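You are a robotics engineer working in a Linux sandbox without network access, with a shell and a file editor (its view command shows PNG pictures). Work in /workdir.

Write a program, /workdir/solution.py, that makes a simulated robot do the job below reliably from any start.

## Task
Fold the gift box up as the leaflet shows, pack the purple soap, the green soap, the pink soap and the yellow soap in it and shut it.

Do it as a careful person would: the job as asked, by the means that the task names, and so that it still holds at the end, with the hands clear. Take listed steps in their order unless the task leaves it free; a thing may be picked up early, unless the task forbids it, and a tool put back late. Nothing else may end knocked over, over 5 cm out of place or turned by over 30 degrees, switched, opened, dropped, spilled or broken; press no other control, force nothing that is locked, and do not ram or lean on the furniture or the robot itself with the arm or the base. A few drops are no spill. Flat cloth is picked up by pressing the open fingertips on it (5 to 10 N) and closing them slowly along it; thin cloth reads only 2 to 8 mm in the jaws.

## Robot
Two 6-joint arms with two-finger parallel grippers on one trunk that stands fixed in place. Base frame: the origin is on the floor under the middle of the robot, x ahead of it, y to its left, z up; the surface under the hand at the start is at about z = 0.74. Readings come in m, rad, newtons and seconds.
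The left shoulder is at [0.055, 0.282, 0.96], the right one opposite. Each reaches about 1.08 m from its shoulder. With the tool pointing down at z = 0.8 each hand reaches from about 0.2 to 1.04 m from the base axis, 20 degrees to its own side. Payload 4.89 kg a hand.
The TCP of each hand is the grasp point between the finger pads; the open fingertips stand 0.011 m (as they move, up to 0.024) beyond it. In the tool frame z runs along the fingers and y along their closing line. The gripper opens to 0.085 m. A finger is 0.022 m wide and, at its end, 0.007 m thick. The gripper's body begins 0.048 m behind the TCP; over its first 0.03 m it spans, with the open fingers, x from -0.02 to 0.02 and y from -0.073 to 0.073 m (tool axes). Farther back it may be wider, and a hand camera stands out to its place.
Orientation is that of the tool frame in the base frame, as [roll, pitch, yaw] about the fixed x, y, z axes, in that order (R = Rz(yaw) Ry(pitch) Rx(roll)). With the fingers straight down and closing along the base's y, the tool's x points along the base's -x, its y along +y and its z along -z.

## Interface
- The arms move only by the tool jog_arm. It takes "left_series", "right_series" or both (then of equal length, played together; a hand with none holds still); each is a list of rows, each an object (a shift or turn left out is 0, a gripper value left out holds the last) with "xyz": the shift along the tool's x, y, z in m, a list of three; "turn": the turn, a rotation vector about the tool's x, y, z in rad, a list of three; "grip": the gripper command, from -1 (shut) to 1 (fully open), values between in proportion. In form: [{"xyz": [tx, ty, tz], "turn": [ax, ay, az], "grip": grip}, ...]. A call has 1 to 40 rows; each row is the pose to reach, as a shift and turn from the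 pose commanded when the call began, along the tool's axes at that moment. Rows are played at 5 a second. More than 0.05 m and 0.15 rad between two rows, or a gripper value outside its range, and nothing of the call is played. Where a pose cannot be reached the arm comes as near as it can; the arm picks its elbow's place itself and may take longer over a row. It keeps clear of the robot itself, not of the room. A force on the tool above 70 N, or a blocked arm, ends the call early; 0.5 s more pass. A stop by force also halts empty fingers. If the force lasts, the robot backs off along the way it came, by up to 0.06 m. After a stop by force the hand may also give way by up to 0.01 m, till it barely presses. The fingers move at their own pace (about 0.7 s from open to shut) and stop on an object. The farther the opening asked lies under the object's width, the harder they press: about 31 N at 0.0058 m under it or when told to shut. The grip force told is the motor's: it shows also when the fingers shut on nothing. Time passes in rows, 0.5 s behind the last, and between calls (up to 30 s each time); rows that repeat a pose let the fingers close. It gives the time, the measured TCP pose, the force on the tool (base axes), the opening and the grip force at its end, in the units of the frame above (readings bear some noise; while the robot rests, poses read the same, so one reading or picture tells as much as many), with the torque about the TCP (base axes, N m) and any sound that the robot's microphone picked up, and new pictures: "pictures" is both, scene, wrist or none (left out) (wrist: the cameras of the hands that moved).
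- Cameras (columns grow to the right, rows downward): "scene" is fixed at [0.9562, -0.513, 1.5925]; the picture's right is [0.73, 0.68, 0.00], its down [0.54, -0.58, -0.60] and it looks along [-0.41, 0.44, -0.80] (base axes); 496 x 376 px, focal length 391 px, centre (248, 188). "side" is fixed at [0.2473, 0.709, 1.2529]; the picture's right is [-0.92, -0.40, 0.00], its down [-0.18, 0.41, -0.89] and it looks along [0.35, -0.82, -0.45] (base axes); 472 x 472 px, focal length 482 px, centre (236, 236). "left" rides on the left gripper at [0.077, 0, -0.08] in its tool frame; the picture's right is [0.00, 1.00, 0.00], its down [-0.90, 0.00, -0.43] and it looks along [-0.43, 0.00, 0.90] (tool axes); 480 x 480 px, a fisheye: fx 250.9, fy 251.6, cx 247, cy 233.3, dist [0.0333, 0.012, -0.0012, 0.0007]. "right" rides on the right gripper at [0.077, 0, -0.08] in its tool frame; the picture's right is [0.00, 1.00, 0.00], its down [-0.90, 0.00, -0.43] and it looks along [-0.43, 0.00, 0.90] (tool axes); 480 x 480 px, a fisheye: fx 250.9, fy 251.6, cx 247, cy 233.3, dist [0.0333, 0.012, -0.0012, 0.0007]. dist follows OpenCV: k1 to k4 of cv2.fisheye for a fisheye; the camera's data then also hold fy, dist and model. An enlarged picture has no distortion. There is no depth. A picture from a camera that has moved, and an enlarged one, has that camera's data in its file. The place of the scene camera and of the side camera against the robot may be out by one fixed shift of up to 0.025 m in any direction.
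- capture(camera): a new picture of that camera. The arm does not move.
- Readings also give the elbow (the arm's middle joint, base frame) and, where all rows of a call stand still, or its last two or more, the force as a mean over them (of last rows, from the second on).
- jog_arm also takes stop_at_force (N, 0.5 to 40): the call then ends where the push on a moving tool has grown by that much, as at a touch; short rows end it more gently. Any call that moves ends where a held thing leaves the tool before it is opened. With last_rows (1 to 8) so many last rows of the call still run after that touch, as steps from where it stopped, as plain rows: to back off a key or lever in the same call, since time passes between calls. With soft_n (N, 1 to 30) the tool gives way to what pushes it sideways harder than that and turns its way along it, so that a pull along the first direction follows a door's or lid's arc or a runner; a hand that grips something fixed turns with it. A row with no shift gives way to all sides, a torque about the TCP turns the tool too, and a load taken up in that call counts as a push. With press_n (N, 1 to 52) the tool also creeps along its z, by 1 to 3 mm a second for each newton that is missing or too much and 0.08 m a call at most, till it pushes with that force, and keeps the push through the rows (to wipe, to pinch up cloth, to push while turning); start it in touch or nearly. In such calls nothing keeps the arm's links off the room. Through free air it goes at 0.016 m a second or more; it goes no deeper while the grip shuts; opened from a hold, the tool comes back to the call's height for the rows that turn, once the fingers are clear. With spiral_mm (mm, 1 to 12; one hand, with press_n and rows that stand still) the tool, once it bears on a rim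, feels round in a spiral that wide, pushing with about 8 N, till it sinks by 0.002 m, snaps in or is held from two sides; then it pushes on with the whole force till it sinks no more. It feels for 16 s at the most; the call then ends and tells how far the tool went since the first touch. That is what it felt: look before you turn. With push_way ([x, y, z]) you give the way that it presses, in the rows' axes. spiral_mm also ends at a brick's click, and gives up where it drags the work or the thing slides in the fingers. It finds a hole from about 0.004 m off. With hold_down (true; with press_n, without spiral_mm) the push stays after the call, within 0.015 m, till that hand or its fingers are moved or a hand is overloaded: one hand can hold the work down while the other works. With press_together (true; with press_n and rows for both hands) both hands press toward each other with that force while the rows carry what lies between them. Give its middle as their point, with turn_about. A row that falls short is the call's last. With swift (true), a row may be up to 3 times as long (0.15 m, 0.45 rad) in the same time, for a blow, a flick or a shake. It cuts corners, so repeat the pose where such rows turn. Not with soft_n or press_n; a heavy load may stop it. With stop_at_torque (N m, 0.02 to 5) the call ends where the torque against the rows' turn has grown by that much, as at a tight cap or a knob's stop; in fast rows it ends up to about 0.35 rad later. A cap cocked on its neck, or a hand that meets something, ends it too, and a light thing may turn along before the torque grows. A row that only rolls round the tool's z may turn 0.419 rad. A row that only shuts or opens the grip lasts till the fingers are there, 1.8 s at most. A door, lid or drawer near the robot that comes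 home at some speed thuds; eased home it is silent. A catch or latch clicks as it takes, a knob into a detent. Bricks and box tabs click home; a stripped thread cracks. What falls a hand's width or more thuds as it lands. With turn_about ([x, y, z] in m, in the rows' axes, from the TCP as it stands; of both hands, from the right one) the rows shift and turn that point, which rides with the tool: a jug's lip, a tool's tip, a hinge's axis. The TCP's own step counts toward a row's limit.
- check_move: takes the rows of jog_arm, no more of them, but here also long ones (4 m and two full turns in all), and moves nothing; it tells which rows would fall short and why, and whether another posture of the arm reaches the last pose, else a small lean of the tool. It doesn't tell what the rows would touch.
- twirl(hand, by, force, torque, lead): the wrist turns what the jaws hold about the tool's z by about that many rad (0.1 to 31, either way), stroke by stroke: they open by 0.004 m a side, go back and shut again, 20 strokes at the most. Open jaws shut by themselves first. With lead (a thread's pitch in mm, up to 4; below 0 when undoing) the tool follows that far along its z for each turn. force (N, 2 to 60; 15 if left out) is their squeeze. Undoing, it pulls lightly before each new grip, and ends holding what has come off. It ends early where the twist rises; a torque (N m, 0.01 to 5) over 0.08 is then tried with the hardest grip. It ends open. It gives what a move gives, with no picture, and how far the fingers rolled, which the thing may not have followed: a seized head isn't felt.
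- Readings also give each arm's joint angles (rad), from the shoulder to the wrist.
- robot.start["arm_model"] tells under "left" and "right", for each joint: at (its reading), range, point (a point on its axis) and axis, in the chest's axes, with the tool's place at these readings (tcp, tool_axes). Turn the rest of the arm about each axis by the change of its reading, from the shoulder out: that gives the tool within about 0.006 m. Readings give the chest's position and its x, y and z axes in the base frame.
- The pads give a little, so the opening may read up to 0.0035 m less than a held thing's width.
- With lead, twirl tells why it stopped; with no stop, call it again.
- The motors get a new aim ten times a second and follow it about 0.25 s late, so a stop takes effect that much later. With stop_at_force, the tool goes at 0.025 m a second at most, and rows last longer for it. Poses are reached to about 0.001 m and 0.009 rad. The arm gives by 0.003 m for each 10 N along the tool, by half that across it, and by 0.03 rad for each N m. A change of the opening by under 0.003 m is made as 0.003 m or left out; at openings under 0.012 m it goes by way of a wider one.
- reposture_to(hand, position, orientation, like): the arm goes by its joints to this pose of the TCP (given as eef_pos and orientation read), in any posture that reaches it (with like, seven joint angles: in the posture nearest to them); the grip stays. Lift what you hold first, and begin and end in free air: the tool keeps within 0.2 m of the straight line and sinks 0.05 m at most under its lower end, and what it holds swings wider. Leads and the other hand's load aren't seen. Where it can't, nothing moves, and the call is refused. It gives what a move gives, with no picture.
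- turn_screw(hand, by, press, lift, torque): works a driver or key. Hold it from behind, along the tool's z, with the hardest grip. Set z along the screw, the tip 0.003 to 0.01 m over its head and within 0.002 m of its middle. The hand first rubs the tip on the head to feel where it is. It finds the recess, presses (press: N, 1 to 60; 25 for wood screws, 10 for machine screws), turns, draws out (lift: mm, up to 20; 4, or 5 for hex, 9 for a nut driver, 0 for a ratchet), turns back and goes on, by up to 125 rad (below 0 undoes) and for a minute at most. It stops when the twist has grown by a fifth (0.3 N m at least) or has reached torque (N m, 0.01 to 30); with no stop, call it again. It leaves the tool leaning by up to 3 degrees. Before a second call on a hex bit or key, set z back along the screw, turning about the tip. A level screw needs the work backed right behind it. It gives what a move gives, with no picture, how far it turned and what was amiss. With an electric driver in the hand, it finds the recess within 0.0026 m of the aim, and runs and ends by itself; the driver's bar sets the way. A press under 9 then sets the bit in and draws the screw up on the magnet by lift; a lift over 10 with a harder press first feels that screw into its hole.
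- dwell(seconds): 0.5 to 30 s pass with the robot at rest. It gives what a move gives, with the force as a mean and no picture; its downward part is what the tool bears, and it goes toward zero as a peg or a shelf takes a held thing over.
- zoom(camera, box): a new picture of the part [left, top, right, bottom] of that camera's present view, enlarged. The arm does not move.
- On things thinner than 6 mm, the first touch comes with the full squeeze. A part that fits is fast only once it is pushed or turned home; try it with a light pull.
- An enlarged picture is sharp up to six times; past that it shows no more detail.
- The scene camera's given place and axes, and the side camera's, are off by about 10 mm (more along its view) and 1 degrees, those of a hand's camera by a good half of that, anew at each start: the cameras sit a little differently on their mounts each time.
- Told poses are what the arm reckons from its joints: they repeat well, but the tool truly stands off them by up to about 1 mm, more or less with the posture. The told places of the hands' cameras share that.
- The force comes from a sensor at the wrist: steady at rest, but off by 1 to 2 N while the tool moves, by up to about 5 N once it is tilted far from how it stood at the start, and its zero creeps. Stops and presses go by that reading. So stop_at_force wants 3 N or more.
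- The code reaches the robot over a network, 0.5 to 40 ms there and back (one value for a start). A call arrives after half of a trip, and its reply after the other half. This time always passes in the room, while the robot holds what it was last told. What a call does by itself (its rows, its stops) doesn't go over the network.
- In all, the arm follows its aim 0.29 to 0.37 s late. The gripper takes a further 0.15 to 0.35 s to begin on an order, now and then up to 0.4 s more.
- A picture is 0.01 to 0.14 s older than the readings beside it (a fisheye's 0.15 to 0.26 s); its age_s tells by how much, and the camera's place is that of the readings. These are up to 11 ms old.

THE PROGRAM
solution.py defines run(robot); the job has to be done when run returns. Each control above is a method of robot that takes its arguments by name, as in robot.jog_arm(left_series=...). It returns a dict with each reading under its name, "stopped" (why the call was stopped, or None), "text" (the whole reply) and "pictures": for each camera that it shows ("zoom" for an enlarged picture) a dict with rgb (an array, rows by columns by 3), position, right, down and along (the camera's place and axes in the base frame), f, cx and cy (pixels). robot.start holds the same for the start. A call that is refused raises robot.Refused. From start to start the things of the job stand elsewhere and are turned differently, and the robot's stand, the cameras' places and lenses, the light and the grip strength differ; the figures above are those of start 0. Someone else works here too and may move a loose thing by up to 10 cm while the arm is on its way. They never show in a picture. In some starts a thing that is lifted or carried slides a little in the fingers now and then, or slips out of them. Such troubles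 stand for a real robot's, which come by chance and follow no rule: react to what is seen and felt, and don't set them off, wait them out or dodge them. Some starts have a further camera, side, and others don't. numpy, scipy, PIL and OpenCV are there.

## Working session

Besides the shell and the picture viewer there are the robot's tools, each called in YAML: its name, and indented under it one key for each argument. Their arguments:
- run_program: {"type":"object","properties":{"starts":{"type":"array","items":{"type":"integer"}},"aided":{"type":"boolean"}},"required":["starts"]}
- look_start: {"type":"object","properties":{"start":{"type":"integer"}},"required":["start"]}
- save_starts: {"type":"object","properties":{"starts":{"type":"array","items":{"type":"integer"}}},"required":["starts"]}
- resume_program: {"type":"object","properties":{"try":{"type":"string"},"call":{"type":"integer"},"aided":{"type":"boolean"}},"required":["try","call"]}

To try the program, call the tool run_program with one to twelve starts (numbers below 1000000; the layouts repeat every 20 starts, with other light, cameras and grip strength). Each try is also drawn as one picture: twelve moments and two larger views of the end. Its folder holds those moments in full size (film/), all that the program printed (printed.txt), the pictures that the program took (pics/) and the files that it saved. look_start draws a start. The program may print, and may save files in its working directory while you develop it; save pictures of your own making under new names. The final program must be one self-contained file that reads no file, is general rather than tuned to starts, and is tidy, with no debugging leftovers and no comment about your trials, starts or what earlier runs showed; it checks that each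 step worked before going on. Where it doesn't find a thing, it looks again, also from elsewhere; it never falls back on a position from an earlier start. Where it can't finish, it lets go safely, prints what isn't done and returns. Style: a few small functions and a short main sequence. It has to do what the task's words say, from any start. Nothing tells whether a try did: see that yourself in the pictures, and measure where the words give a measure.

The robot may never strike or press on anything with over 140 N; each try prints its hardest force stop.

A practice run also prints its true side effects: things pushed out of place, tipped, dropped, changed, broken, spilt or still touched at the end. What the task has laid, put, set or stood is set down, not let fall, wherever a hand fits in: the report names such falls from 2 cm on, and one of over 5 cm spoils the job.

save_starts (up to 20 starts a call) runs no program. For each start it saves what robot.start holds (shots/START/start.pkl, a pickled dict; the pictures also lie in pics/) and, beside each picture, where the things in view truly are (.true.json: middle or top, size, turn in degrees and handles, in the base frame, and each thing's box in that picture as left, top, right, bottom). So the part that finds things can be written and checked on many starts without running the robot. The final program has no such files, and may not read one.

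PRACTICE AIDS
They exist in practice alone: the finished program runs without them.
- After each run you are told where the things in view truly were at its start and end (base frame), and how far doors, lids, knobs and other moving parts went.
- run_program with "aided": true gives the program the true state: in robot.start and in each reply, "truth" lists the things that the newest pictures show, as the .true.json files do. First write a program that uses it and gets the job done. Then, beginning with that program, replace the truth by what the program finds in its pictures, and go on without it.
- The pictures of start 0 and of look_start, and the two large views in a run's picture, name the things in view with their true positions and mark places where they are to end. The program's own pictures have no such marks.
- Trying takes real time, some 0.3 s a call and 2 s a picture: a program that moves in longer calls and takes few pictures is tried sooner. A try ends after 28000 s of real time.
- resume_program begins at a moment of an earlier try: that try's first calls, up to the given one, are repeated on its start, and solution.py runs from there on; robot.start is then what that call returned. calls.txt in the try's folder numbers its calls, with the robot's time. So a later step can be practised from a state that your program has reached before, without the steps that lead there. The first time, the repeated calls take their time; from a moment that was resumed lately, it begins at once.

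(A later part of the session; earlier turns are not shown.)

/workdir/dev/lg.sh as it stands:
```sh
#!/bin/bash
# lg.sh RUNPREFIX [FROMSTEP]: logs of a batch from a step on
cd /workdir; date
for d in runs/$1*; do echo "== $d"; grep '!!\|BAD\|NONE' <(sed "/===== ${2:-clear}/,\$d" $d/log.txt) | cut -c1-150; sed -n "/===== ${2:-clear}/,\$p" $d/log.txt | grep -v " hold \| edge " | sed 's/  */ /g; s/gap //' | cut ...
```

```bash
cd /workdir && dev/lg.sh 034 fold_ears | grep -v " ear \| pinch . tip"
```

```text
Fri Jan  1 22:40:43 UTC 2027
== runs/034_start13
#123 207 ===== fold_ears
#131 215 v14 ok n209 m0.22 x136 (497 -29 89.9) err [-0.4 1.2] -0.1 (side,1)=90 | LS=90 RS=83
#145 241 v15 ok n217 m0.23 x31 (497 -29 90.0) err [-0.5 1.9] -0.0 (side,-1)=92 | LBE=88 LS=85 RS=90
#159 267 v16 ok n167 m0.53 x36 (498 -31 90.2) err [ 0.1 -0.4] 0.2 (side,-1)=90 | LBE=88 LS=85? RBE=88 RS=90
#173 293 v17 ok n166 m0.48 x11 (497 -31 90.3) err [ 0.8 -0. ] 0.3 (side,1)=93 | LBE=88 LS=90 RBE=88 RFE=88 RS=84?
#184 316 v18 ok n196 m0.35 x95 (498 -31 90.1) err [0.1 0.1] 0.1 (side,1)=86 (side,-1)=87 (ear,1,1)=88 (ear,-1,1)=93 (ear,-1,-1)=84 (ear,1,-1)=96 | LBE=88 LFE=90 LS=85 RBE
#184 316 ===== fold_front
#191 326 v19 ok n199 m0.35 x20 (498 -31 90.0) err [-0.4 -0.2] -0.0 | LBE=87 LFE=90 LS=85 RBE=88 RFE=88 RS=84
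#200 342 v20 ok n204 m0.29 x33 (499 -32 89.8) err [ 0.1 -1.3] -0.2 inner=19 | IW=12 LBE=87 LFE=90 LS=85 RBE=88 RFE=88 RS=84 WT=5
#202 350 over 120 r tip [ -10.5 -134.5 29.2] F [-0.3 -2.1 0.5] 0.0
#208 359 v21 ok n155 m0.35 x29 (499 -33 89.7) err [-0.2 -2. ] -0.3 inner=60 | IW=48 LBE=87 LFE=90 LS=85 RBE=88 RFE=88 RS=84 WT=8
#211 370 raised r tip [ 0.6 -85.8 79.5] F [ 1.9 -4.5 2.7] 2.0
#216 376 v22 ok n154 m0.34 x32 (499 -33 89.7) err [-0.3 -2.1] -0.3 front=32 inner=55 | FW=30 IW=48 LBE=87 LFE=90 LS=85 RBE=88 RFE=88 RS=84 WT=8
#220 386 roll r tip [ -0.9 -72.6 56.2] F [0.5 0.7 1.8] 48.5
#221 388 roll r tip [ 0.2 -73.4 46.5] F [-0.7 1.8 -0.2] 47.9
#222 389 roll r tip [ 0.2 -68.6 46.4] F [ 0.9 0.7 -1.5] 29.0
#223 391 roll r tip [ -0.1 -67.1 38.3] F [-0.1 0.7 1.2] 28.4
#224 393 roll r tip [ -0.6 -65.7 26.1] F [-0.9 0.7 4.8] 28.7
#225 395 !! stopped in row 4 (right hand): the held thing left the tool; the commanded pose is now the measured one
#225 395 FAILED stopped in row 4 (right hand): the held thing left the tool; the commanded pose is now the measured one
#228 395 shot failed FW=90 IW=120 LBE=87 LFE=90 LS=88 RBE=88 RFE=90 RS=88 WT=44
== runs/034_start4
#152 246 ===== fold_ears
#160 254 v19 ok n223 m0.36 x14 (643 28 -88.4) err [0.1 0.2] -0.4 (side,1)=89 | LS=84 RS=90
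#174 280 v20 ok n241 m0.29 x1 (642 27 -88.1) err [0.7 0.6] -0.1 (side,-1)=92 | LS=90 RBE=88 RS=84
#188 306 v21 ok n146 m0.46 x13 (641 29 -88.0) err [ 0.7 -1.2] -0.0 (side,-1)=89 | LBE=88 LS=90 RBE=88 RS=84?
#202 332 v22 ok n161 m0.34 x9 (641 29 -88.1) err [ 0.9 -1.1] -0.1 (side,1)=91 | LBE=88 LFE=87 LS=84? RBE=88 RS=90
#213 355 v23 ok n187 m0.40 x149 (641 28 -88.0) err [ 0.5 -0.2] -0.0 (side,1)=84 (side,-1)=86 (ear,1,1)=85 (ear,-1,1)=92 (ear,-1,-1)=88 (ear,1,-1)=93 | LBE=88 LFE=87 LS=84
#213 355 ===== fold_front
#220 366 v24 ok n177 m0.34 x23 (642 29 -87.7) err [-0.2 -1.3] 0.3 | LBE=88 LFE=87 LS=84 RBE=88 RFE=88 RS=84
#230 385 v25 ok n176 m0.32 x27 (644 29 -87.5) err [-0.6 -2.1] 0.5 inner=18 | IW=17 LBE=88 LFE=87 LS=84 RBE=88 RFE=88 RS=84
#232 392 over 120 l tip [ -10.1 -134. 29.2] F [-0.6 -1.9 0.2] 0.0
#238 401 v26 ok n151 m0.35 x28 (643 28 -87.5) err [ 0.5 -1.2] 0.5 inner=54 | IW=52 LBE=88 LFE=87 LS=84 RBE=88 RFE=88 RS=84
#241 411 raised l tip [ 0.1 -86.2 79.4] F [-0.7 -2.8 1.5] 2.0
#246 417 v27 ok n161 m0.17 x31 (644 29 -87.5) err [ 0.1 -1.7] 0.5 front=33 inner=52 | FW=32 IW=53 LBE=88 LFE=87 LS=84 RBE=88 RFE=88 RS=84
#250 427 roll l tip [ -0.3 -73.1 56.6] F [-0.9 1.1 1.8] 47.9
#251 429 roll l tip [ -0.3 -73.2 46.5] F [-0. -0.4 0.9] 47.9
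#252 430 roll l tip [ 0.2 -68.7 45.8] F [-0.2 -1.5 1.5] 28.9
#253 432 roll l tip [ -0.2 -66.5 38.6] F [ 0.8 -0.1 1.3] 27.9
#254 434 roll l tip [ -1.1 -66.4 25.6] F [0.3 1.9 4.3] 28.6
#255 436 !! stopped in row 4 (left hand): the held thing left the tool; the commanded pose is now the measured one
#255 436 FAILED stopped in row 4 (left hand): the held thing left the tool; the commanded pose is now the measured one
#258 436 shot failed FW=90 IW=122 LBE=88 LFE=90 LS=88 RBE=88 RFE=90 RS=88 WT=39
```

```bash
cd /workdir; cat dev/motion.py; cat dev/mk.sh; cat dev/m2.py; cat dev/debug.py; cat dev/res.py
```

```text
import numpy as np
import cv2
from scipy.optimize import least_squares
from scipy.spatial.transform import Rotation as Rot

TABLE = 0.74
TIP = 24.0
U, V, UP = np.eye(3)
HANDS = {'left': 1, 'right': -1}


class Failed(Exception):
    """A step that could not be done."""


def vec(*values):
    return np.array(values, float)


def sind(angle):
    return np.sin(np.radians(angle))


def cosd(angle):
    return np.cos(np.radians(angle))


def tool_axes(z, x):
    z = z / np.linalg.norm(z)
    x = x - z * (x @ z)
    x = x / np.linalg.norm(x)
    return Rot.from_matrix(np.stack([x, np.cross(z, x), z], 1))


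def grip_for(opening):
    return float(np.clip(opening / 42.5 - 1, -1, 1))


class Frame:
    """Millimetres on the table: u across the box (toward the robot), v toward the lid, z up."""

    def __init__(self, x, y, heading):
        self.put(x, y, heading)

    def put(self, x, y, heading):
        v = vec(cosd(heading), sind(heading), 0)
        u = np.cross(v, UP)
        self.heading = heading
        self.origin = vec(x, y, TABLE)
        self.axes = np.stack([u if u[0] <= 0 else -u, v, UP], 1)

    @property
    def front(self):
        """The hand at the front wall's end."""
        return 'left' if self.heading < 0 else 'right'

    @property
    def back(self):
        """The hand at the lid's end."""
        return 'right' if self.heading < 0 else 'left'

    def world(self, points):
        return self.origin + np.asarray(points, float) @ self.axes.T / 1000

    def local(self, points):
        return (points - self.origin) @ self.axes * 1000

    def pose(self, tip, camera, lean=(0, 0, 0), opening=None):
        """The hand with its shut fingertips at tip, its camera toward camera, leaning by lean (degrees)."""
        lean = np.asarray(lean, float)
        angle = np.linalg.norm(lean)
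        back = UP * cosd(angle) + lean * sind(angle) / max(angle, 1e-9)
        rot = tool_axes(-self.axes @ back, self.axes @ camera)
        return self.world(tip) - rot.apply([0, 0, TIP / 1000]), rot, opening


class Arms:
    """Moves the hands through poses given in the base frame and keeps the newest readings."""

    def __init__(self, robot):
        self.robot = robot
        self.now = dict(robot.start)
        self.mounts = {hand: np.zeros(6) for hand in HANDS}
        self.table_hues = {}
        self.clicks = 0

    def call(self, name, **arguments):
        reply = getattr(self.robot, name)(**arguments)
        self.now.update(reply)
        self.clicks += sum(line.count('click') for line in reply['text'].splitlines() if line.startswith('heard'))
        return reply

    def look(self, *hands):
        """New views from these hands, once they have come to rest."""
        self.wait(0.5)
        views = [View(self.call('capture', camera=hand)['pictures'][hand], self.mounts[hand], self.table_hues.get(hand))
                 for hand in hands]
        for hand, view in zip(hands, views):
            self.table_hues.setdefault(hand, view.table)
        return views

    def pose(self, hand):
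        return vec(*self.now[hand + '_eef_pos']), Rot.from_euler('xyz', self.now[hand + '_orientation'])

    def tip(self, hand):
        position, rot = self.pose(hand)
        return position + rot.apply([0, 0, TIP / 1000])

    def force(self, hand):
        return vec(*self.now[hand + '_contact_force'])

    def gap(self, hand):
        return 1000 * self.now[hand + '_finger_gap']

    def rows(self, paths, step):
        last = {hand: self.pose(hand) for hand in paths}
        rows = {hand: [] for hand in paths}
        for i in range(max(map(len, paths.values()))):
            goal = {hand: path[min(i, len(path) - 1)] for hand, path in paths.items()}
            turn = {hand: (last[hand][1].inv() * goal[hand][1]).as_rotvec() for hand in paths}
            count = 1 + int(max(max(np.linalg.norm(goal[hand][0] - last[hand][0]) * 1000 / step,
                                    np.linalg.norm(turn[hand]) / 0.14) for hand in paths))
            for hand, (position, rot) in last.items():
                rows[hand] += [(position + (goal[hand][0] - position) * k, rot * Rot.from_rotvec(turn[hand] * k),
                                goal[hand][2]) for k in np.arange(1, count + 1) / count]
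            last = {hand: pose[:2] for hand, pose in goal.items()}
        return rows

    def move(self, paths, step=40, **options):
        """Plays a list of poses for each hand, step mm a row at most; tells whether a touch ended it."""
        rows = self.rows(paths, step)
        base = {hand: self.pose(hand) for hand in paths}
        while any(rows.values()):
            count = min(40, *(next((i for i, row in enumerate(rows[hand]) if (base[hand][1].inv() * row[1]).magnitude() > 2.6),
                                   len(rows[hand])) for hand in rows))
            series = {}
            for hand, (origin, axes) in base.items():
                series[hand + '_series'] = [
                    dict(xyz=axes.inv().apply(position - origin).tolist(), turn=(axes.inv() * rot).as_rotvec().tolist(),
                         **({} if opening is None else {'grip': grip_for(opening)}))
                    for position, rot, opening in rows[hand][:count]]
            stopped = self.call('jog_arm', **series, **options)['stopped']
            if stopped and 'stop_at_force' in options:
                return True
            if stopped:
                raise Failed(stopped)
            base = {hand: rows[hand][count - 1][:2] for hand in rows}
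            rows = {hand: rows[hand][count:] for hand in rows}
        return False

    def go(self, hand, *poses, **options):
        return self.move({hand: poses}, **options)

    def shift(self, hand, *offsets, opening=None, **options):
        position, rot = self.pose(hand)
        return self.go(hand, *[(position + offset / 1000, rot, opening) for offset in offsets], **options)

    def press(self, hand, way, newtons, rows, **options):
        way = self.pose(hand)[1].inv().apply(way).tolist()
        self.call('jog_arm', **{hand + '_series': [{}] * rows}, press_n=newtons, push_way=way, **options)

    def grip(self, hand, opening):
        self.call('jog_arm', **{hand + '_series': [{'grip': grip_for(opening)}]})

    def wait(self, seconds):
        while seconds >= 0.5:
            self.call('dwell', seconds=float(min(seconds, 30)))
            seconds -= 30
#!/bin/bash
# mk.sh [RUN STEP [LASTSTEP]]: build the dev program, optionally for resuming
cd /workdir/dev
python3 - "$@" <<'P'
import sys, pickle
a = sys.argv[1:]
if a:
    b = open('/workdir/runs/%s/%s.pkl' % (a[0], a[1]), 'rb').read(); print('resume', a[0], 'call', pickle.loads(b)[-1])
    open('res.py', 'w').write('\nRESUME = %r\n' % ((a[1], b, a[2] if len(a) > 2 else None),))
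else: open('res.py', 'w').write('\nRESUME = None\n')
P
./build.sh motion.py sight.py job.py debug.py res.py m2.py


def run(robot):
    arms = Arms(robot)
    STATE['t'] = arms.now['t']
    try:
        if RESUME:
            mounts, arms.table_hues, arms.clicks, folds, pose, home, soaps, STATE['calls'] = pickle.loads(RESUME[1])
            for h in mounts: arms.mounts[h][:] = mounts[h]
            box = Box(*pose); box.folds.update(folds); home = Frame(*home); bare = None
        else:
            box, home, soaps, bare = find_things(arms)
        steps = ((clear_work_place, (home, soaps, bare)), (square_up, (home,)), (fold_sides, ()), (fold_ears, ()), (fold_front, ()),
                 (fold_lid_panels, ()), (raise_back_wall, ()), (pack, (soaps,)), (shut, ()))
        names = [s[0].__name__ for s in steps]
        for step, args in steps[names.index(RESUME[0]) if RESUME else 0:names.index(RESUME[2]) + 1 if RESUME and RESUME[2] else None]:
            log('=====', step.__name__)
            pickle.dump((arms.mounts, arms.table_hues, arms.clicks, dict(box.folds), (*box.origin[:2], box.heading), (*home.origin[:2], home.heading), soaps, STATE['calls']), open(step.__name__ + '.pkl', 'wb'))
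            step(arms, box, *args)
    except Failed as error:
        log('FAILED', error)
        shot(arms, 'failed', 'scene', 'left', 'right')


import json, pickle
LOG = open('log.txt', 'w', buffering=1)
np.set_printoptions(suppress=True, linewidth=200, precision=1)
TRUTH, SOAPT = {}, []
STATE = {'n': 0, 'calls': 0, 't': 0}
def log(*a): print('#%d %.0f' % (STATE['calls'], STATE['t']), *a, file=LOG)
_call = Arms.call
def call(self, name, **a):
    rd = _call(self, name, **a); STATE['calls'] += 1; STATE['t'] = self.now['t']
    for t in rd.get('truth', []) or []:
        TRUTH[t['name']] = dict(t, t=STATE['t'])
    if rd.get('truth'): SOAPT[:] = [t for t in rd['truth'] if t['name'] == 'soap']
    for l in rd['text'].split('\n'):
        if any(w in l for w in ('heard', 'short', 'crack')): log('      !! %s' % l[:200])
    if rd['stopped'] and 'as much as was asked' not in rd['stopped']: log('      !! %s' % rd['stopped'][:160])
    for h in HANDS:
        if np.linalg.norm(self.force(h)) > 36: log('      !! force', h, self.force(h))
    return rd
Arms.call = call
def angles():
    ab = lambda k: ''.join(w[0] for w in k[9:].split()).upper() if k not in ('gift box lid flap', 'gift box lid') else k[9:].split()[-1]
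    return ' '.join('%s=%g%s' % (ab(k), round(v['now']), '' if v['t'] > STATE['t'] - 2.5 else '?') for k, v in sorted(TRUTH.items()) if 'now' in v and abs(v['now']) > 1.5)
def st(arms, box, h, tag=''):
    log(' ', tag, h[0], 'tip', box.local(arms.tip(h)), 'F', arms.force(h) @ box.axes, 'gap %.1f' % arms.gap(h))
def pose_error(box):
    if 'gift box' not in TRUTH: return ''
    b = TRUTH['gift box']; c = vec(*b['centre']); heading = b['yaw'] + 90
    far = [TRUTH[k]['pivot'] for k in ('gift box lid flap',) if k in TRUTH and TRUTH[k]['t'] == b['t']]
    if far and np.hypot(*(far[0] - c)[:2]) > 0.2: heading = np.degrees(np.arctan2(*(far[0] - c)[1::-1]))
    return 'err %s %.1f%s' % (-box.local(c)[:2], (box.heading - heading + 180) % 360 - 180, ' tilt %s' % b['tilt'] if b['tilt'] else '')
_locate = locate
def locate(box, views, free=(), mounts=()):
    before = dict(box.folds), (*box.origin[:2], box.heading)
    ok = _locate(box, views, free, mounts)
    n = STATE['n']; STATE['n'] += 1
    log('v%02d' % n, 'ok' if ok else 'BAD', 'n%d m%.2f x%d' % STAT['fit'], '(%.0f %.0f %.1f)' % (*box.origin[:2] * 1000, box.heading), pose_error(box),
        ' '.join('%s=%.0f' % (str(k).replace("'", '').replace(' ', ''), box.folds[k]) for k in free), '|', angles(), *mounts)
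    pickle.dump(dict(pics=[v.picture for v in views], mounts=[v.mount.copy() for v in views], tables=[v.table for v in views], before=before, free=free,
                     after=(dict(box.folds), (*box.origin[:2], box.heading)), truth=dict(TRUTH)), open('v%02d.pkl' % n, 'wb'))
    return ok
_fit_soap = fit_soap
def fit_soap(view, colour):
    soap = _fit_soap(view, colour)
    n = STATE['n']; STATE['n'] += 1
    pickle.dump(dict(pics=[view.picture], mounts=[view.mount.copy()], tables=[view.table], colour=colour, truth=list(SOAPT)), open('v%02d.pkl' % n, 'wb'))
    if soap is None:
        log('v%02d' % n, colour, 'NONE r%.1f' % STAT.get('soap', 0)); return soap
    t = min(SOAPT, key=lambda t: np.hypot(*(soap[0][:2] - t['centre'][:2]))) if SOAPT else None
    log('v%02d' % n, colour, '(%.0f %.0f) w%d r%.1f' % (*soap[0][:2] * 1000, soap[2], STAT['soap']),
        '' if t is None else 'err %s %.0f z%.0f tilt %d' % ((soap[0][:2] - t['centre'][:2]) * 1000, (np.degrees(np.arctan2(soap[1][1], soap[1][0])) - t['yaw'] + 90) % 180 - 90, t['centre'][2] * 1000 - 740, t['tilt']))
    return soap
def shot(arms, tag, *cams):
    for c in cams:
        cv2.imwrite('s%03d_%s.png' % (STATE['calls'], c), arms.call('capture', camera=c)['pictures'][c]['rgb'][..., ::-1])
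    log('shot', tag, angles())

RESUME = None
```

```bash
cd /workdir; cat dev/job.py
```

```text
# Finding things

SOAPS = 'purple', 'green', 'pink', 'yellow'
HOMEWARD = vec(-1, 0, 0)


def hover(place, camera, height, opening=None):
    """The hand upright with its grasp point so many millimetres over a place on the table."""
    return vec(*place[:2], TABLE + height / 1000), tool_axes(-UP, camera), opening


def rise(arms, hand, height):
    missing = height - 1000 * (arms.tip(hand)[2] - TABLE)
    if missing > 1:
        arms.shift(hand, UP * missing)


def survey(arms):
    """Views of the whole table from high up, with the cameras turned three ways."""
    views = []
    for hand in HANDS:
        rise(arms, hand, 300)
    for x, camera, height in ((0.72, vec(0, 1, 0), 320), (0.58, HOMEWARD, 340), (0.62, vec(0, -1, 0), 280)):
        arms.move({hand: [hover((x, 0.22 * s), camera * (1, s, 1), height, 0)] for hand, s in HANDS.items()})
        views += arms.look(*HANDS)
    arms.move({hand: [hover((0.58, 0.25 * s), HOMEWARD, 300)] for hand, s in HANDS.items()})
    return views


def skim(arms, home):
    """Views from low over the work place."""
    views = []
    for height, turned, lean in ((200, 0, 0), (70, 0, 0), (70, 1, 25)):
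        arms.move({hand: [home.pose(V * 50 + side * 150 + UP * height, side if turned else U, side * lean, 0)]
                   for hand, side in ((home.front, -V), (home.back, V))})
        views += arms.look(*HANDS) if height < 100 else []
    return views


def locate(box, views, free=(), mounts=()):
    """Brings the box's pose and the free creases up to date; tells whether the views bear them out."""
    for name in free:
        box.scan(views, name)
    misses = box.fit(views, free, mounts)
    STAT['fit'] = len(misses), np.median(np.abs(misses)) if len(misses) else 9, box.covered(views, {'table': 1})
    return len(misses) > 80 and np.median(np.abs(misses)) < 0.8 and box.covered(views, {'table': 1}) < 1500 * len(views)


def inspect(arms, box, hand, *free, reach=130, height=120, lean=20):
    """Looks at the box from this hand's end; where it isn't as expected, from higher up, and then all over the table."""
    side = V if hand == box.back else -V
    rise(arms, hand, height - 20)
    for lift in (0, 110):
        arms.go(hand, box.pose(side * reach + UP * (height + lift), side, side * lean, 0))
        views = arms.look(hand)
        if locate(box, views, free):
            return
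    box.search(views)
    if not locate(box, views, free):
        raise Failed('the box is not seen in the shape it should have')


def work_place(box, bare):
    """Where the blank is folded: along the table's near edge, its lid to the side it already points to."""
    edge = np.median(MAP[bare[:, 50:-50].argmax(0), 0, 0])
    side = np.sign(box.heading)
    return Frame(edge + 0.178, -0.03 * side, 90 * side)


def find_things(arms):
    """The blank, its work place, the soaps and a map of the bare table. The blank's outline also trues up the cameras."""
    for _ in range(3):
        views = survey(arms)
        box = Box(0.6, 0, -90)
        box.search(views[2:4])
        soaps = {colour: spot_soap(views, colour) for colour in SOAPS}
        bare = sum(view.plan('table') for view in views) > 0.5
        home = work_place(box, bare)
        if all(place is not None for place in soaps.values()) and locate(box, views + skim(arms, home), mounts=arms.mounts.values()):
            return box, home, soaps, bare
    raise Failed('the blank and the four soaps are not all in sight')


# Soaps

def travel(arms, lane, hand, place, camera, height, opening=None):
    """Takes the hand to a place; long ways lead along the lane over the work place, clear of the leaflet."""
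    rise(arms, hand, height - TIP)
    here = arms.pose(hand)[0]
    via = [(min(lane, here[0]), here[1]), (min(lane, place[0]), place[1])] if abs(place[1] - here[1]) > 0.12 else []
    arms.go(hand, *[hover(point, camera, height, opening) for point in via + [place]])


def pick(arms, lane, hand, colour, place, height):
    """Grips the soap across its width; tells how wide that is, or None if it wasn't got."""
    way = HOMEWARD
    travel(arms, lane, hand, place, way, height, 62)
    for _ in range(5):
        arms.go(hand, hover(place, way, 95, 62))
        soap = fit_soap(*arms.look(hand), colour)
        if soap is None:
            return None
        centred = np.linalg.norm(soap[0] - place) < 0.01 and abs(soap[1] @ way) > 0.97
        place, way, width = soap[0], soap[1] * np.sign(soap[1] @ (way + HOMEWARD)), soap[2]
        if centred:
            arms.go(hand, hover(place, way, 55, width + 16))
            if not arms.go(hand, hover(place, way, 28.5), stop_at_force=6):
                arms.grip(hand, 0)
                if abs(arms.gap(hand) - width) < 5:
                    return width
            arms.grip(hand, 62)
    return None


def find_again(arms, hand, colour):
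    rise(arms, hand, 240)
    place = spot_soap(arms.look(hand), colour)
    if place is None:
        place = spot_soap(survey(arms), colour)
    if place is None:
        raise Failed(f'the {colour} soap is not in sight')
    return place


def move_soap(arms, lane, hand, colour, place, goal, height):
    """Carries a soap to the place and way that goal() tells; returns where it is seen to lie afterwards."""
    width = pick(arms, lane, hand, colour, place, max(height, 95))
    if width:
        try:
            travel(arms, lane, hand, *goal(), height)
            arms.go(hand, hover(*goal(), 70))
            arms.go(hand, hover(*goal(), 24), stop_at_force=4)
            arms.grip(hand, width + 7)
        except Failed:
            if arms.gap(hand) > width - 5:
                raise
        rise(arms, hand, 90)
        soap = fit_soap(*arms.look(hand), colour)
        if soap:
            return soap[0]
    return find_again(arms, hand, colour)


def steps_between(box, home, share=1.0):
    return [Frame(*(box.origin + (home.origin - box.origin) * k)[:2], box.heading + (home.heading - box.heading) * k)
            for k in np.linspace(0, share, 12)]


def clear_work_place(arms, box, home, soaps, bare):
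    """Sets aside the soaps that lie where the blank or the fingers will pass."""
    def cell(point):
        return tuple(np.round((point[:2] - MAP[0, 0, :2]) / CELL).astype(int))
    corners = [(u, v, 0) for u, v in mirrored((162, -212), (162, 360))]
    passed = painted([(frame.world(corners) - MAP[0, 0])[:, 1::-1] / CELL for frame in steps_between(box, home)], bare.shape)
    apart = cv2.distanceTransform(1 - passed, cv2.DIST_L2, 5) * CELL
    room = cv2.distanceTransform(cv2.morphologyEx(np.uint8(bare), cv2.MORPH_CLOSE, np.ones((3, 3))), cv2.DIST_L2, 5) * CELL
    for colour in SOAPS:
        for attempt in range(6):
            if apart[cell(soaps[colour])] > 0.04:
                break
            free = (apart > 0.06) & (room > 0.06) & (MAP[..., 0] < home.origin[0] + 0.12) & (np.abs(MAP[..., 1]) < 0.6)
            for other in set(SOAPS) - {colour}:
                free &= np.linalg.norm(MAP - soaps[other], axis=2) > 0.1
            if attempt == 5 or not free.any():
                raise Failed(f'the {colour} soap cannot be set aside')
            spot = peak(np.where(free, -np.linalg.norm(MAP - soaps[colour], axis=2), -9))
            hand = 'left' if spot[1] > 0 else 'right'
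            soaps[colour] = move_soap(arms, home.origin[0], hand, colour, soaps[colour], lambda: (spot, HOMEWARD), 70)


def square_up(arms, box, home):
    """Slides the blank to the work place under two fingertips, which slip on it a little."""
    sides = {home.front: -V, home.back: V}
    for _ in range(10):
        arms.move({hand: [home.pose(V * 70 + side * 190 + UP * 170, side, side * 10, 0)] for hand, side in sides.items()})
        views = arms.look(*sides)
        box.search(views)
        if not locate(box, views):
            continue
        if np.all(np.abs(home.local(box.origin)) < (8, 20, 1)) and abs(box.heading - home.heading) < 2.5:
            return
        borne = [v for v in range(-100, 261, 10) if -140 < home.local(box.world(V * v))[0] < 145 or abs(v - 60) < 100]

        def pose(hand, frame, z):
            point = home.local(frame.world(vec(0, borne[-1 if hand == home.back else 0], z)))
            return home.pose(point, sides[hand], sides[hand] * 15, 0)
        arms.move({hand: [pose(hand, box, 100), pose(hand, box, 14)] for hand in sides})
        for hand in sides:
            arms.go(hand, pose(hand, box, -4), stop_at_force=5)
        way = steps_between(box, home, 1 if abs(box.heading - home.heading) > 15 else 1.2)
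        arms.move({hand: [pose(hand, frame, box.local(arms.tip(hand))[2]) for frame in way] for hand in sides}, step=10, press_n=8)
        arms.move({hand: [pose(hand, way[-1], 60)] for hand in sides})
    raise Failed('the blank does not slide to the work place')


# Folding

def ray(angle):
    """The direction this far up from the way to the lid."""
    return vec(0, cosd(angle), sind(angle))


def corner_at(box, point, side, roll=20):
    """The hand leaning to its side, with the lowest corner of its fingertips at point."""
    return box.pose(point + 11 * (UP * sind(roll) - side * cosd(roll)), side, side * roll, 0)


def open_at(box, point, camera, lean, opening):
    """The hand with the middle between its fingertips at point; opened fingers are shorter."""
    position, rot, _ = box.pose(point, camera, lean)
    shorter = 0.89 * (54.8 - np.sqrt(55 ** 2 - (opening / 2 - 5) ** 2))
    return position + rot.apply([0, 0, shorter / 1000]), rot, opening


def stand_by(arms, box, hand, reach=250):
    side = V if hand == box.back else -V
    rise(arms, hand, 110)
    arms.go(hand, box.pose(side * reach + UP * max(130, box.local(arms.tip(hand))[2]), side, side * 20, 0))


def hold_down(arms, box, hand, u, v, lean=30):
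    """Pins the card to the table with the shut fingertips, the hand leaning to its own end."""
    side = V if hand == box.back else -V
    def at(z):
        return box.pose(vec(u, v, z), side, side * lean, 0)
    rise(arms, hand, 110)
    arms.go(hand, at(130), at(16))
    if not arms.go(hand, at(-4), stop_at_force=4):
        raise Failed('the table was not felt under the card')
    arms.press(hand, -UP, 25, 6, hold_down=True)
    st(arms, box, hand, 'hold')


def lift_edge(arms, box, hand, hinge, out, length, side):
    """Presses the back of a finger against the edge of a flat panel and drags it up by friction."""
    start = hinge + out * (length + 10)
    arms.go(hand, corner_at(box, start + UP * 100, side), corner_at(box, start + UP * 6, side))
    arms.go(hand, corner_at(box, start - UP * 5, side), step=2, stop_at_force=3)
    way, push = -box.axes @ out, 7.5
    for _ in range(4):
        arms.shift(hand, way * push, way * push, way * push, step=2)
        force = -arms.force(hand) @ way
        if force > 5:
            break
        push = min(4, (8 - force) * 0.6)
    st(arms, box, hand, 'edge')
    def arc(angle):
        radius = length - min(1, angle / 15)
        return box.axes @ (out * (radius * cosd(angle) - length) + UP * radius * sind(angle))
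    arms.shift(hand, *[arc(angle) for angle in np.linspace(0, 58, 15)[1:]], step=8)
    arms.go(hand, corner_at(box, hinge + out * (length + 20) + UP * length * sind(58), side))


def finger_at(angle, length):
    """Where the shut fingertips stand (reach from the crease, height) to bear on a panel at this angle."""
    if angle <= 90:
        return length * cosd(angle) + 13.3, max(2, length * sind(angle) - 19)
    radius = length - 14
    corner = (12.5, 7) if angle < 132 else (6.3, 0)
    return radius * cosd(angle) + 0.8 * sind(angle) + corner[0], 0.8 + radius * sind(angle) - 0.8 * cosd(angle) - corner[1]


def fold_over(arms, box, hand, hinge, out, length, side, start, top, seconds):
    """Sweeps a raised panel over to the top angle, holds it there and lets it spring back."""
    def at(reach, z):
        return corner_at(box, hinge + out * reach + UP * z, side)
    sweep = [at(*finger_at(angle, length)) for angle in np.linspace(start, top, 2 + int((top - start) / 8))]
    arms.go(hand, at(length + 20, 100), at(length + 20, finger_at(start, length)[1]))
    arms.go(hand, *sweep, step=12)
    st(arms, box, hand, 'over %.0f' % top)
    arms.wait(seconds)
    arms.go(hand, *[at(*finger_at(angle, length)) for angle in np.linspace(top, 90, 5)], at(45, length - 10), at(45, 95), step=15)


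def fold_panel(arms, box, hand, name, length, along, least, top, seconds, reach):
    """Folds a flat panel until it rests at the least angle or more; card springs back by a third."""
    _, crease, out, _ = PANELS[name]
    hinge, side = vec(*crease, 0) + along, V if out[0] else U
    for _ in range(7):
        angle = box.folds[name]
        if angle >= least:
            return
        if angle < 13:
            lift_edge(arms, box, hand, hinge, out, length, side)
        else:
            fold_over(arms, box, hand, hinge, out, length, side, max(18, angle - 10), top, seconds)
            top = min(top + 6, 170)
        inspect(arms, box, hand, name, reach=reach)
    raise Failed(f'the {name} panel does not stay up')


def fold_sides(arms, box):
    stand_by(arms, box, box.back)
    hold_down(arms, box, box.front, 0, -15)
    inspect(arms, box, box.back)
    for s in (-1, 1):
        fold_panel(arms, box, box.back, ('side', s), 52, V * 25, 76, 145, 15, 130)


def pinch_side(arms, box, hand, s, side):
    """Takes a side wall from above, which keeps it upright and the box in place."""
    def at(u, z):
        return box.pose(vec(u * s, 0, z) + side * 35, side, side * 30, 45)
    rise(arms, hand, 100)
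    arms.go(hand, at(90, 110), at(90, 25))
    arms.go(hand, at(86, 25))
    arms.grip(hand, 0)
    st(arms, box, hand, 'pinch')
    if arms.gap(hand) < 0.8:
        raise Failed('the side wall was missed')


def fold_ear(arms, box, hand, s, t, top):
    hinge = vec(86 * s, 77 * t, 14)
    def at(angle, z=0):
        along, normal = vec(-s * sind(angle), t * cosd(angle), 0), vec(s * cosd(angle), t * sind(angle), 0)
        half = max(11 * abs(normal[1]) + 6.3 * abs(normal[0]), 7 * abs(normal[1]) + 12.5 * abs(normal[0]))
        return box.pose(hinge + 38 * along + (half + 0.8) * normal + UP * z, V * t, opening=0)
    arms.go(hand, at(-35, 90), at(-35))
    arms.go(hand, *[at(angle) for angle in np.linspace(-20, top, 16)], step=12)
    st(arms, box, hand, 'ear')
    arms.wait(5)
    arms.go(hand, *[at(angle) for angle in np.linspace(top, 60, 8)], at(60, 90), step=20)


def fold_ears(arms, box):
    ears = [('ear', 1, 1), ('ear', -1, 1), ('ear', -1, -1), ('ear', 1, -1)]
    for _ in range(3):
        for _, s, t in [ear for ear in ears if box.folds[ear] < 68]:
            holder, worker = (box.front, box.back)[::t]
            stand_by(arms, box, worker, 160)
            pinch_side(arms, box, holder, s, -V * t)
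            inspect(arms, box, worker, ('side', s))
            fold_ear(arms, box, worker, s, t, 150)
            arms.grip(holder, 40)
            rise(arms, holder, 100)
            box.folds.update({('side', s): 85, ('ear', s, t): 88})
        stand_by(arms, box, box.back)
        inspect(arms, box, box.front, ('side', 1), ('side', -1), *ears, reach=-60, height=110, lean=0)
        if all(box.folds[ear] >= 68 for ear in ears):
            return
    raise Failed('an ear does not stay folded in')


def raise_front_wall(arms, box):
    """Takes the raised inner wall between the fingers and swings the front wall up with it."""
    hand = box.front
    def holding(wall, inner, depth, opening):
        top = vec(0, -79.5, 0.8) + 52.1 * ray(180 - wall) + 4.8 * ray(180 - (wall + inner) / 2)
        return box.pose(top + depth * ray(180 - inner), U, V * (inner - 90), opening)
    slope = box.folds['inner'] + 6
    arms.go(hand, holding(0, slope, 110, 45), holding(0, slope, 27, 45))
    arms.grip(hand, 0)
    st(arms, box, hand, 'pinch')
    arms.go(hand, *[holding(70 * k, slope + (115 - slope) * k, 27, 0) for k in np.linspace(0, 1, 10)], step=10)
    st(arms, box, hand, 'raised')
    arms.grip(hand, 45)
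    arms.go(hand, holding(60, 105, 75, 45))


def roll_inner_wall(arms, box):
    """Sweeps the front wall upright, straddles it and rolls the inner wall down inside."""
    hand = box.front
    arms.go(hand, *[box.pose(vec(0, -170, z), U, opening=0) for z in (125, 62)])
    arms.go(hand, *[box.pose(vec(0, v, z), U, opening=0) for v, z in ((-115, 62), (-90, 63), (-75, 62), (-63, 57))], step=10)
    arms.grip(hand, 36)
    for v, z, tilt, opening in ((-73, 59, 0, 48), (-74, 49, 25, 48), (-69, 47, 25, 28), (-67, 38, 10, 28),
                                (-67, 25, 0, 28), (-73, 25, 0, 16), (-77, 25, 0, 7)):
        arms.go(hand, *[open_at(box, vec(0, v, z), U, -V * tilt, opening)] * 3, step=5)
        st(arms, box, hand, 'roll')
    shot(arms, 'rolled', box.back)


def click_tabs(arms, box):
    """Pinches the double wall while the other hand presses on its top, until the tabs are heard."""
    def top(z):
        return box.pose(vec(-50, -77, z), V, -U * 5, 0)
    arms.grip(box.front, 12)
    arms.go(box.front, open_at(box, vec(35, -76.5, 25), U, U * 25, 12), step=8)
    rise(arms, box.back, 110)
    arms.go(box.back, top(110), top(68))
    arms.go(box.back, top(45), step=3, stop_at_force=5)
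    st(arms, box, box.back, 'top')
    for newtons in (25, 32, 40, 48):
        if not arms.clicks:
            arms.press(box.back, -UP, newtons, 8, hold_down=True)
            arms.grip(box.front, 0)
            st(arms, box, box.front, 'pinch %d' % newtons); st(arms, box, box.back)
            arms.grip(box.front, 13)
    shot(arms, 'clicked', box.back)
    arms.shift(box.back, UP * 60)
    arms.grip(box.front, 30)
    stand_by(arms, box, box.back)


def fold_front(arms, box):
    stand_by(arms, box, box.front, 200)
    hold_down(arms, box, box.back, 0, 25)
    inspect(arms, box, box.front)
    fold_panel(arms, box, box.front, 'inner', 49.7, -V * 2, 48, 120, 1, 130)
    raise_front_wall(arms, box)
    box.folds['front'] = 34
    inspect(arms, box, box.front, 'front', 'inner', reach=150, height=135)
    roll_inner_wall(arms, box)
    click_tabs(arms, box)
    box.folds.update({name: 90 for name in PANELS if name in ('front', 'top', 'inner') or name[0] in ('side', 'ear')})
    inspect(arms, box, box.front, 'front')
    if not arms.clicks or box.folds['front'] < 82:
        raise Failed('the tabs of the front wall did not click home')


def fold_lid_panels(arms, box):
    stand_by(arms, box, box.back, 300)
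    hold_down(arms, box, box.front, 0, 160, 20)
    inspect(arms, box, box.back, reach=290)
    for s in (1, -1):
        fold_panel(arms, box, box.back, ('wing', s), 44.5, V * 228, 86, 163, 10, 290)
    fold_panel(arms, box, box.back, 'flap', 44, 0, 42, 104, 0.5, 290)


def raise_back_wall(arms, box):
    """Swings the lid up by a wing, which creases the back wall; its weight brings it down again most of the way."""
    def wing(angle, away, opening):
        position, rot, _ = open_at(box, vec(82.5, 215, 22) + away * ray(45), V, V * 45, opening)
        turn = Rot.from_rotvec(np.cross(box.axes @ V, UP) * np.radians(angle))
        crease = box.world(vec(0, 79.5, 0.8))
        return crease + turn.apply(position - crease), turn * rot, opening
    hold_down(arms, box, box.front, -35, -10, 28)
    inspect(arms, box, box.back, reach=290)
    arms.go(box.back, wing(0, 110, 30), wing(0, 0, 30))
    arms.grip(box.back, 0)
    st(arms, box, box.back, 'wing')
    arms.go(box.back, *[wing(angle, 0, 0) for angle in np.linspace(0, 89, 16)], step=15)
    st(arms, box, box.back, 'raised')
    arms.wait(5)
    arms.go(box.back, *[wing(angle, 0, 0) for angle in np.linspace(89, 35, 8)], step=20)
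    arms.grip(box.back, 30)
    arms.go(box.back, wing(35, 80, 30))
    stand_by(arms, box, box.back, 380)
    box.folds['back'] = 28
    inspect(arms, box, box.front, 'back', reach=60, height=150)
    if box.folds['back'] < 12:
        raise Failed('the back wall does not stay up')


# Packing and shutting

SLOTS = {1: [vec(36, -26, 0), vec(-36, -26, 0)], -1: [vec(36, 31, 0), vec(-36, 31, 0)]}


def pack(arms, box, soaps):
    for colour, slot in zip(SOAPS, (vec(36, -26, 0), vec(-36, -26, 0), vec(36, 31, 0), vec(-36, 31, 0))):
        for attempt in range(6):
            u, v, _ = box.local(soaps[colour])
            if abs(u) < 58 and abs(v) < 50:
                break
            if attempt == 5:
                raise Failed(f'the {colour} soap is not in the box')
            hand = 'left' if soaps[colour][1] > box.origin[1] else 'right'
            other = box.front if hand == box.back else box.back
            rise(arms, other, 230)
            stand_by(arms, box, other, 400 if other == box.back else 280)
            height = 250 if hand == box.back else 115
            soaps[colour] = move_soap(arms, box.origin[0], hand, colour, soaps[colour], lambda: (box.world(slot), box.axes @ U), height)
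            log('packed', colour, box.local(soaps[colour]), angles())


def shut(arms, box):
    front, back = box.front, box.back
    def behind(wall, lid, lean, reach=100):
        normal = ray(wall + lid - 90)
        point = vec(0, 79.5, 0.8) + 52.2 * ray(wall) + reach * ray(wall + lid)
        return box.pose(point + (0.8 + 11 * abs(normal @ ray(-lean))) * normal, V, V * lean, 0)
    def on_flap(lid, flap, reach=24):
        point = vec(0, 79.5, 53) + 151.9 * ray(90 + lid) + reach * ray(90 + lid + flap) + 0.8 * ray(lid + flap)
        return box.pose(point - 11 * ray(22), -V, -V * 22, 0)
    def backstop(v, z):
        return corner_at(box, vec(0, v + 19, z - 11), V, 30)
    def top(z):
        return box.pose(vec(0, -55, z), -V, -V * 10, 0)
    rise(arms, back, 230)
    stand_by(arms, box, back, 380)
    inspect(arms, box, front, 'back', reach=60, height=150)
    arms.go(front, box.pose(vec(0, -170, 170), -V, -V * 22, 0))
    arms.go(back, box.pose(vec(0, 350, 200), V, V * 30, 0), box.pose(vec(0, 340, 30), V, V * 40, 0), behind(14, 0, 40, 118))
    arms.go(back, *[behind(wall, 0, 45, 118 - (wall - 14) * 18 / 76) for wall in np.linspace(14, 90, 7)],
            *[behind(90, lid, 45) for lid in np.linspace(0, 62, 6)], step=15)
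    st(arms, box, back, 'swung'); shot(arms, 'swung', front)
    arms.go(front, on_flap(62, 0, 50), *[on_flap(62, flap) for flap in (20, 45, 72)], step=10)
    arms.go(back, box.pose(vec(0, 40, 150), V, V * 40, 0), backstop(115, 110), backstop(110, 42), step=25)
    arms.go(back, backstop(80.5, 42), step=6)
    st(arms, box, back, 'backstop'); shot(arms, 'backstop', front)
    arms.go(front, *[on_flap(*stage) for stage in ((63, 90), (64, 105), (68, 105), (72, 105), (75, 105), (78, 104))], step=4)
    st(arms, box, front, 'tucked'); shot(arms, 'tucked', front)
    arms.shift(front, box.axes @ vec(0, -20, 3), box.axes @ vec(0, -20, 60), step=8)
    arms.go(front, top(115), top(56.5), step=10)
    st(arms, box, front, 'top')
    arms.wait(10)
    arms.shift(front, UP * 100, step=10)
    arms.shift(back, box.axes @ vec(0, 25, 0), box.axes @ vec(0, 25, 100), step=10)
    stand_by(arms, box, back)
    arms.wait(5)
    box.folds.update(back=90, lid=90, flap=90)
    inspect(arms, box, front, 'lid')
    shot(arms, 'end', 'scene')
```

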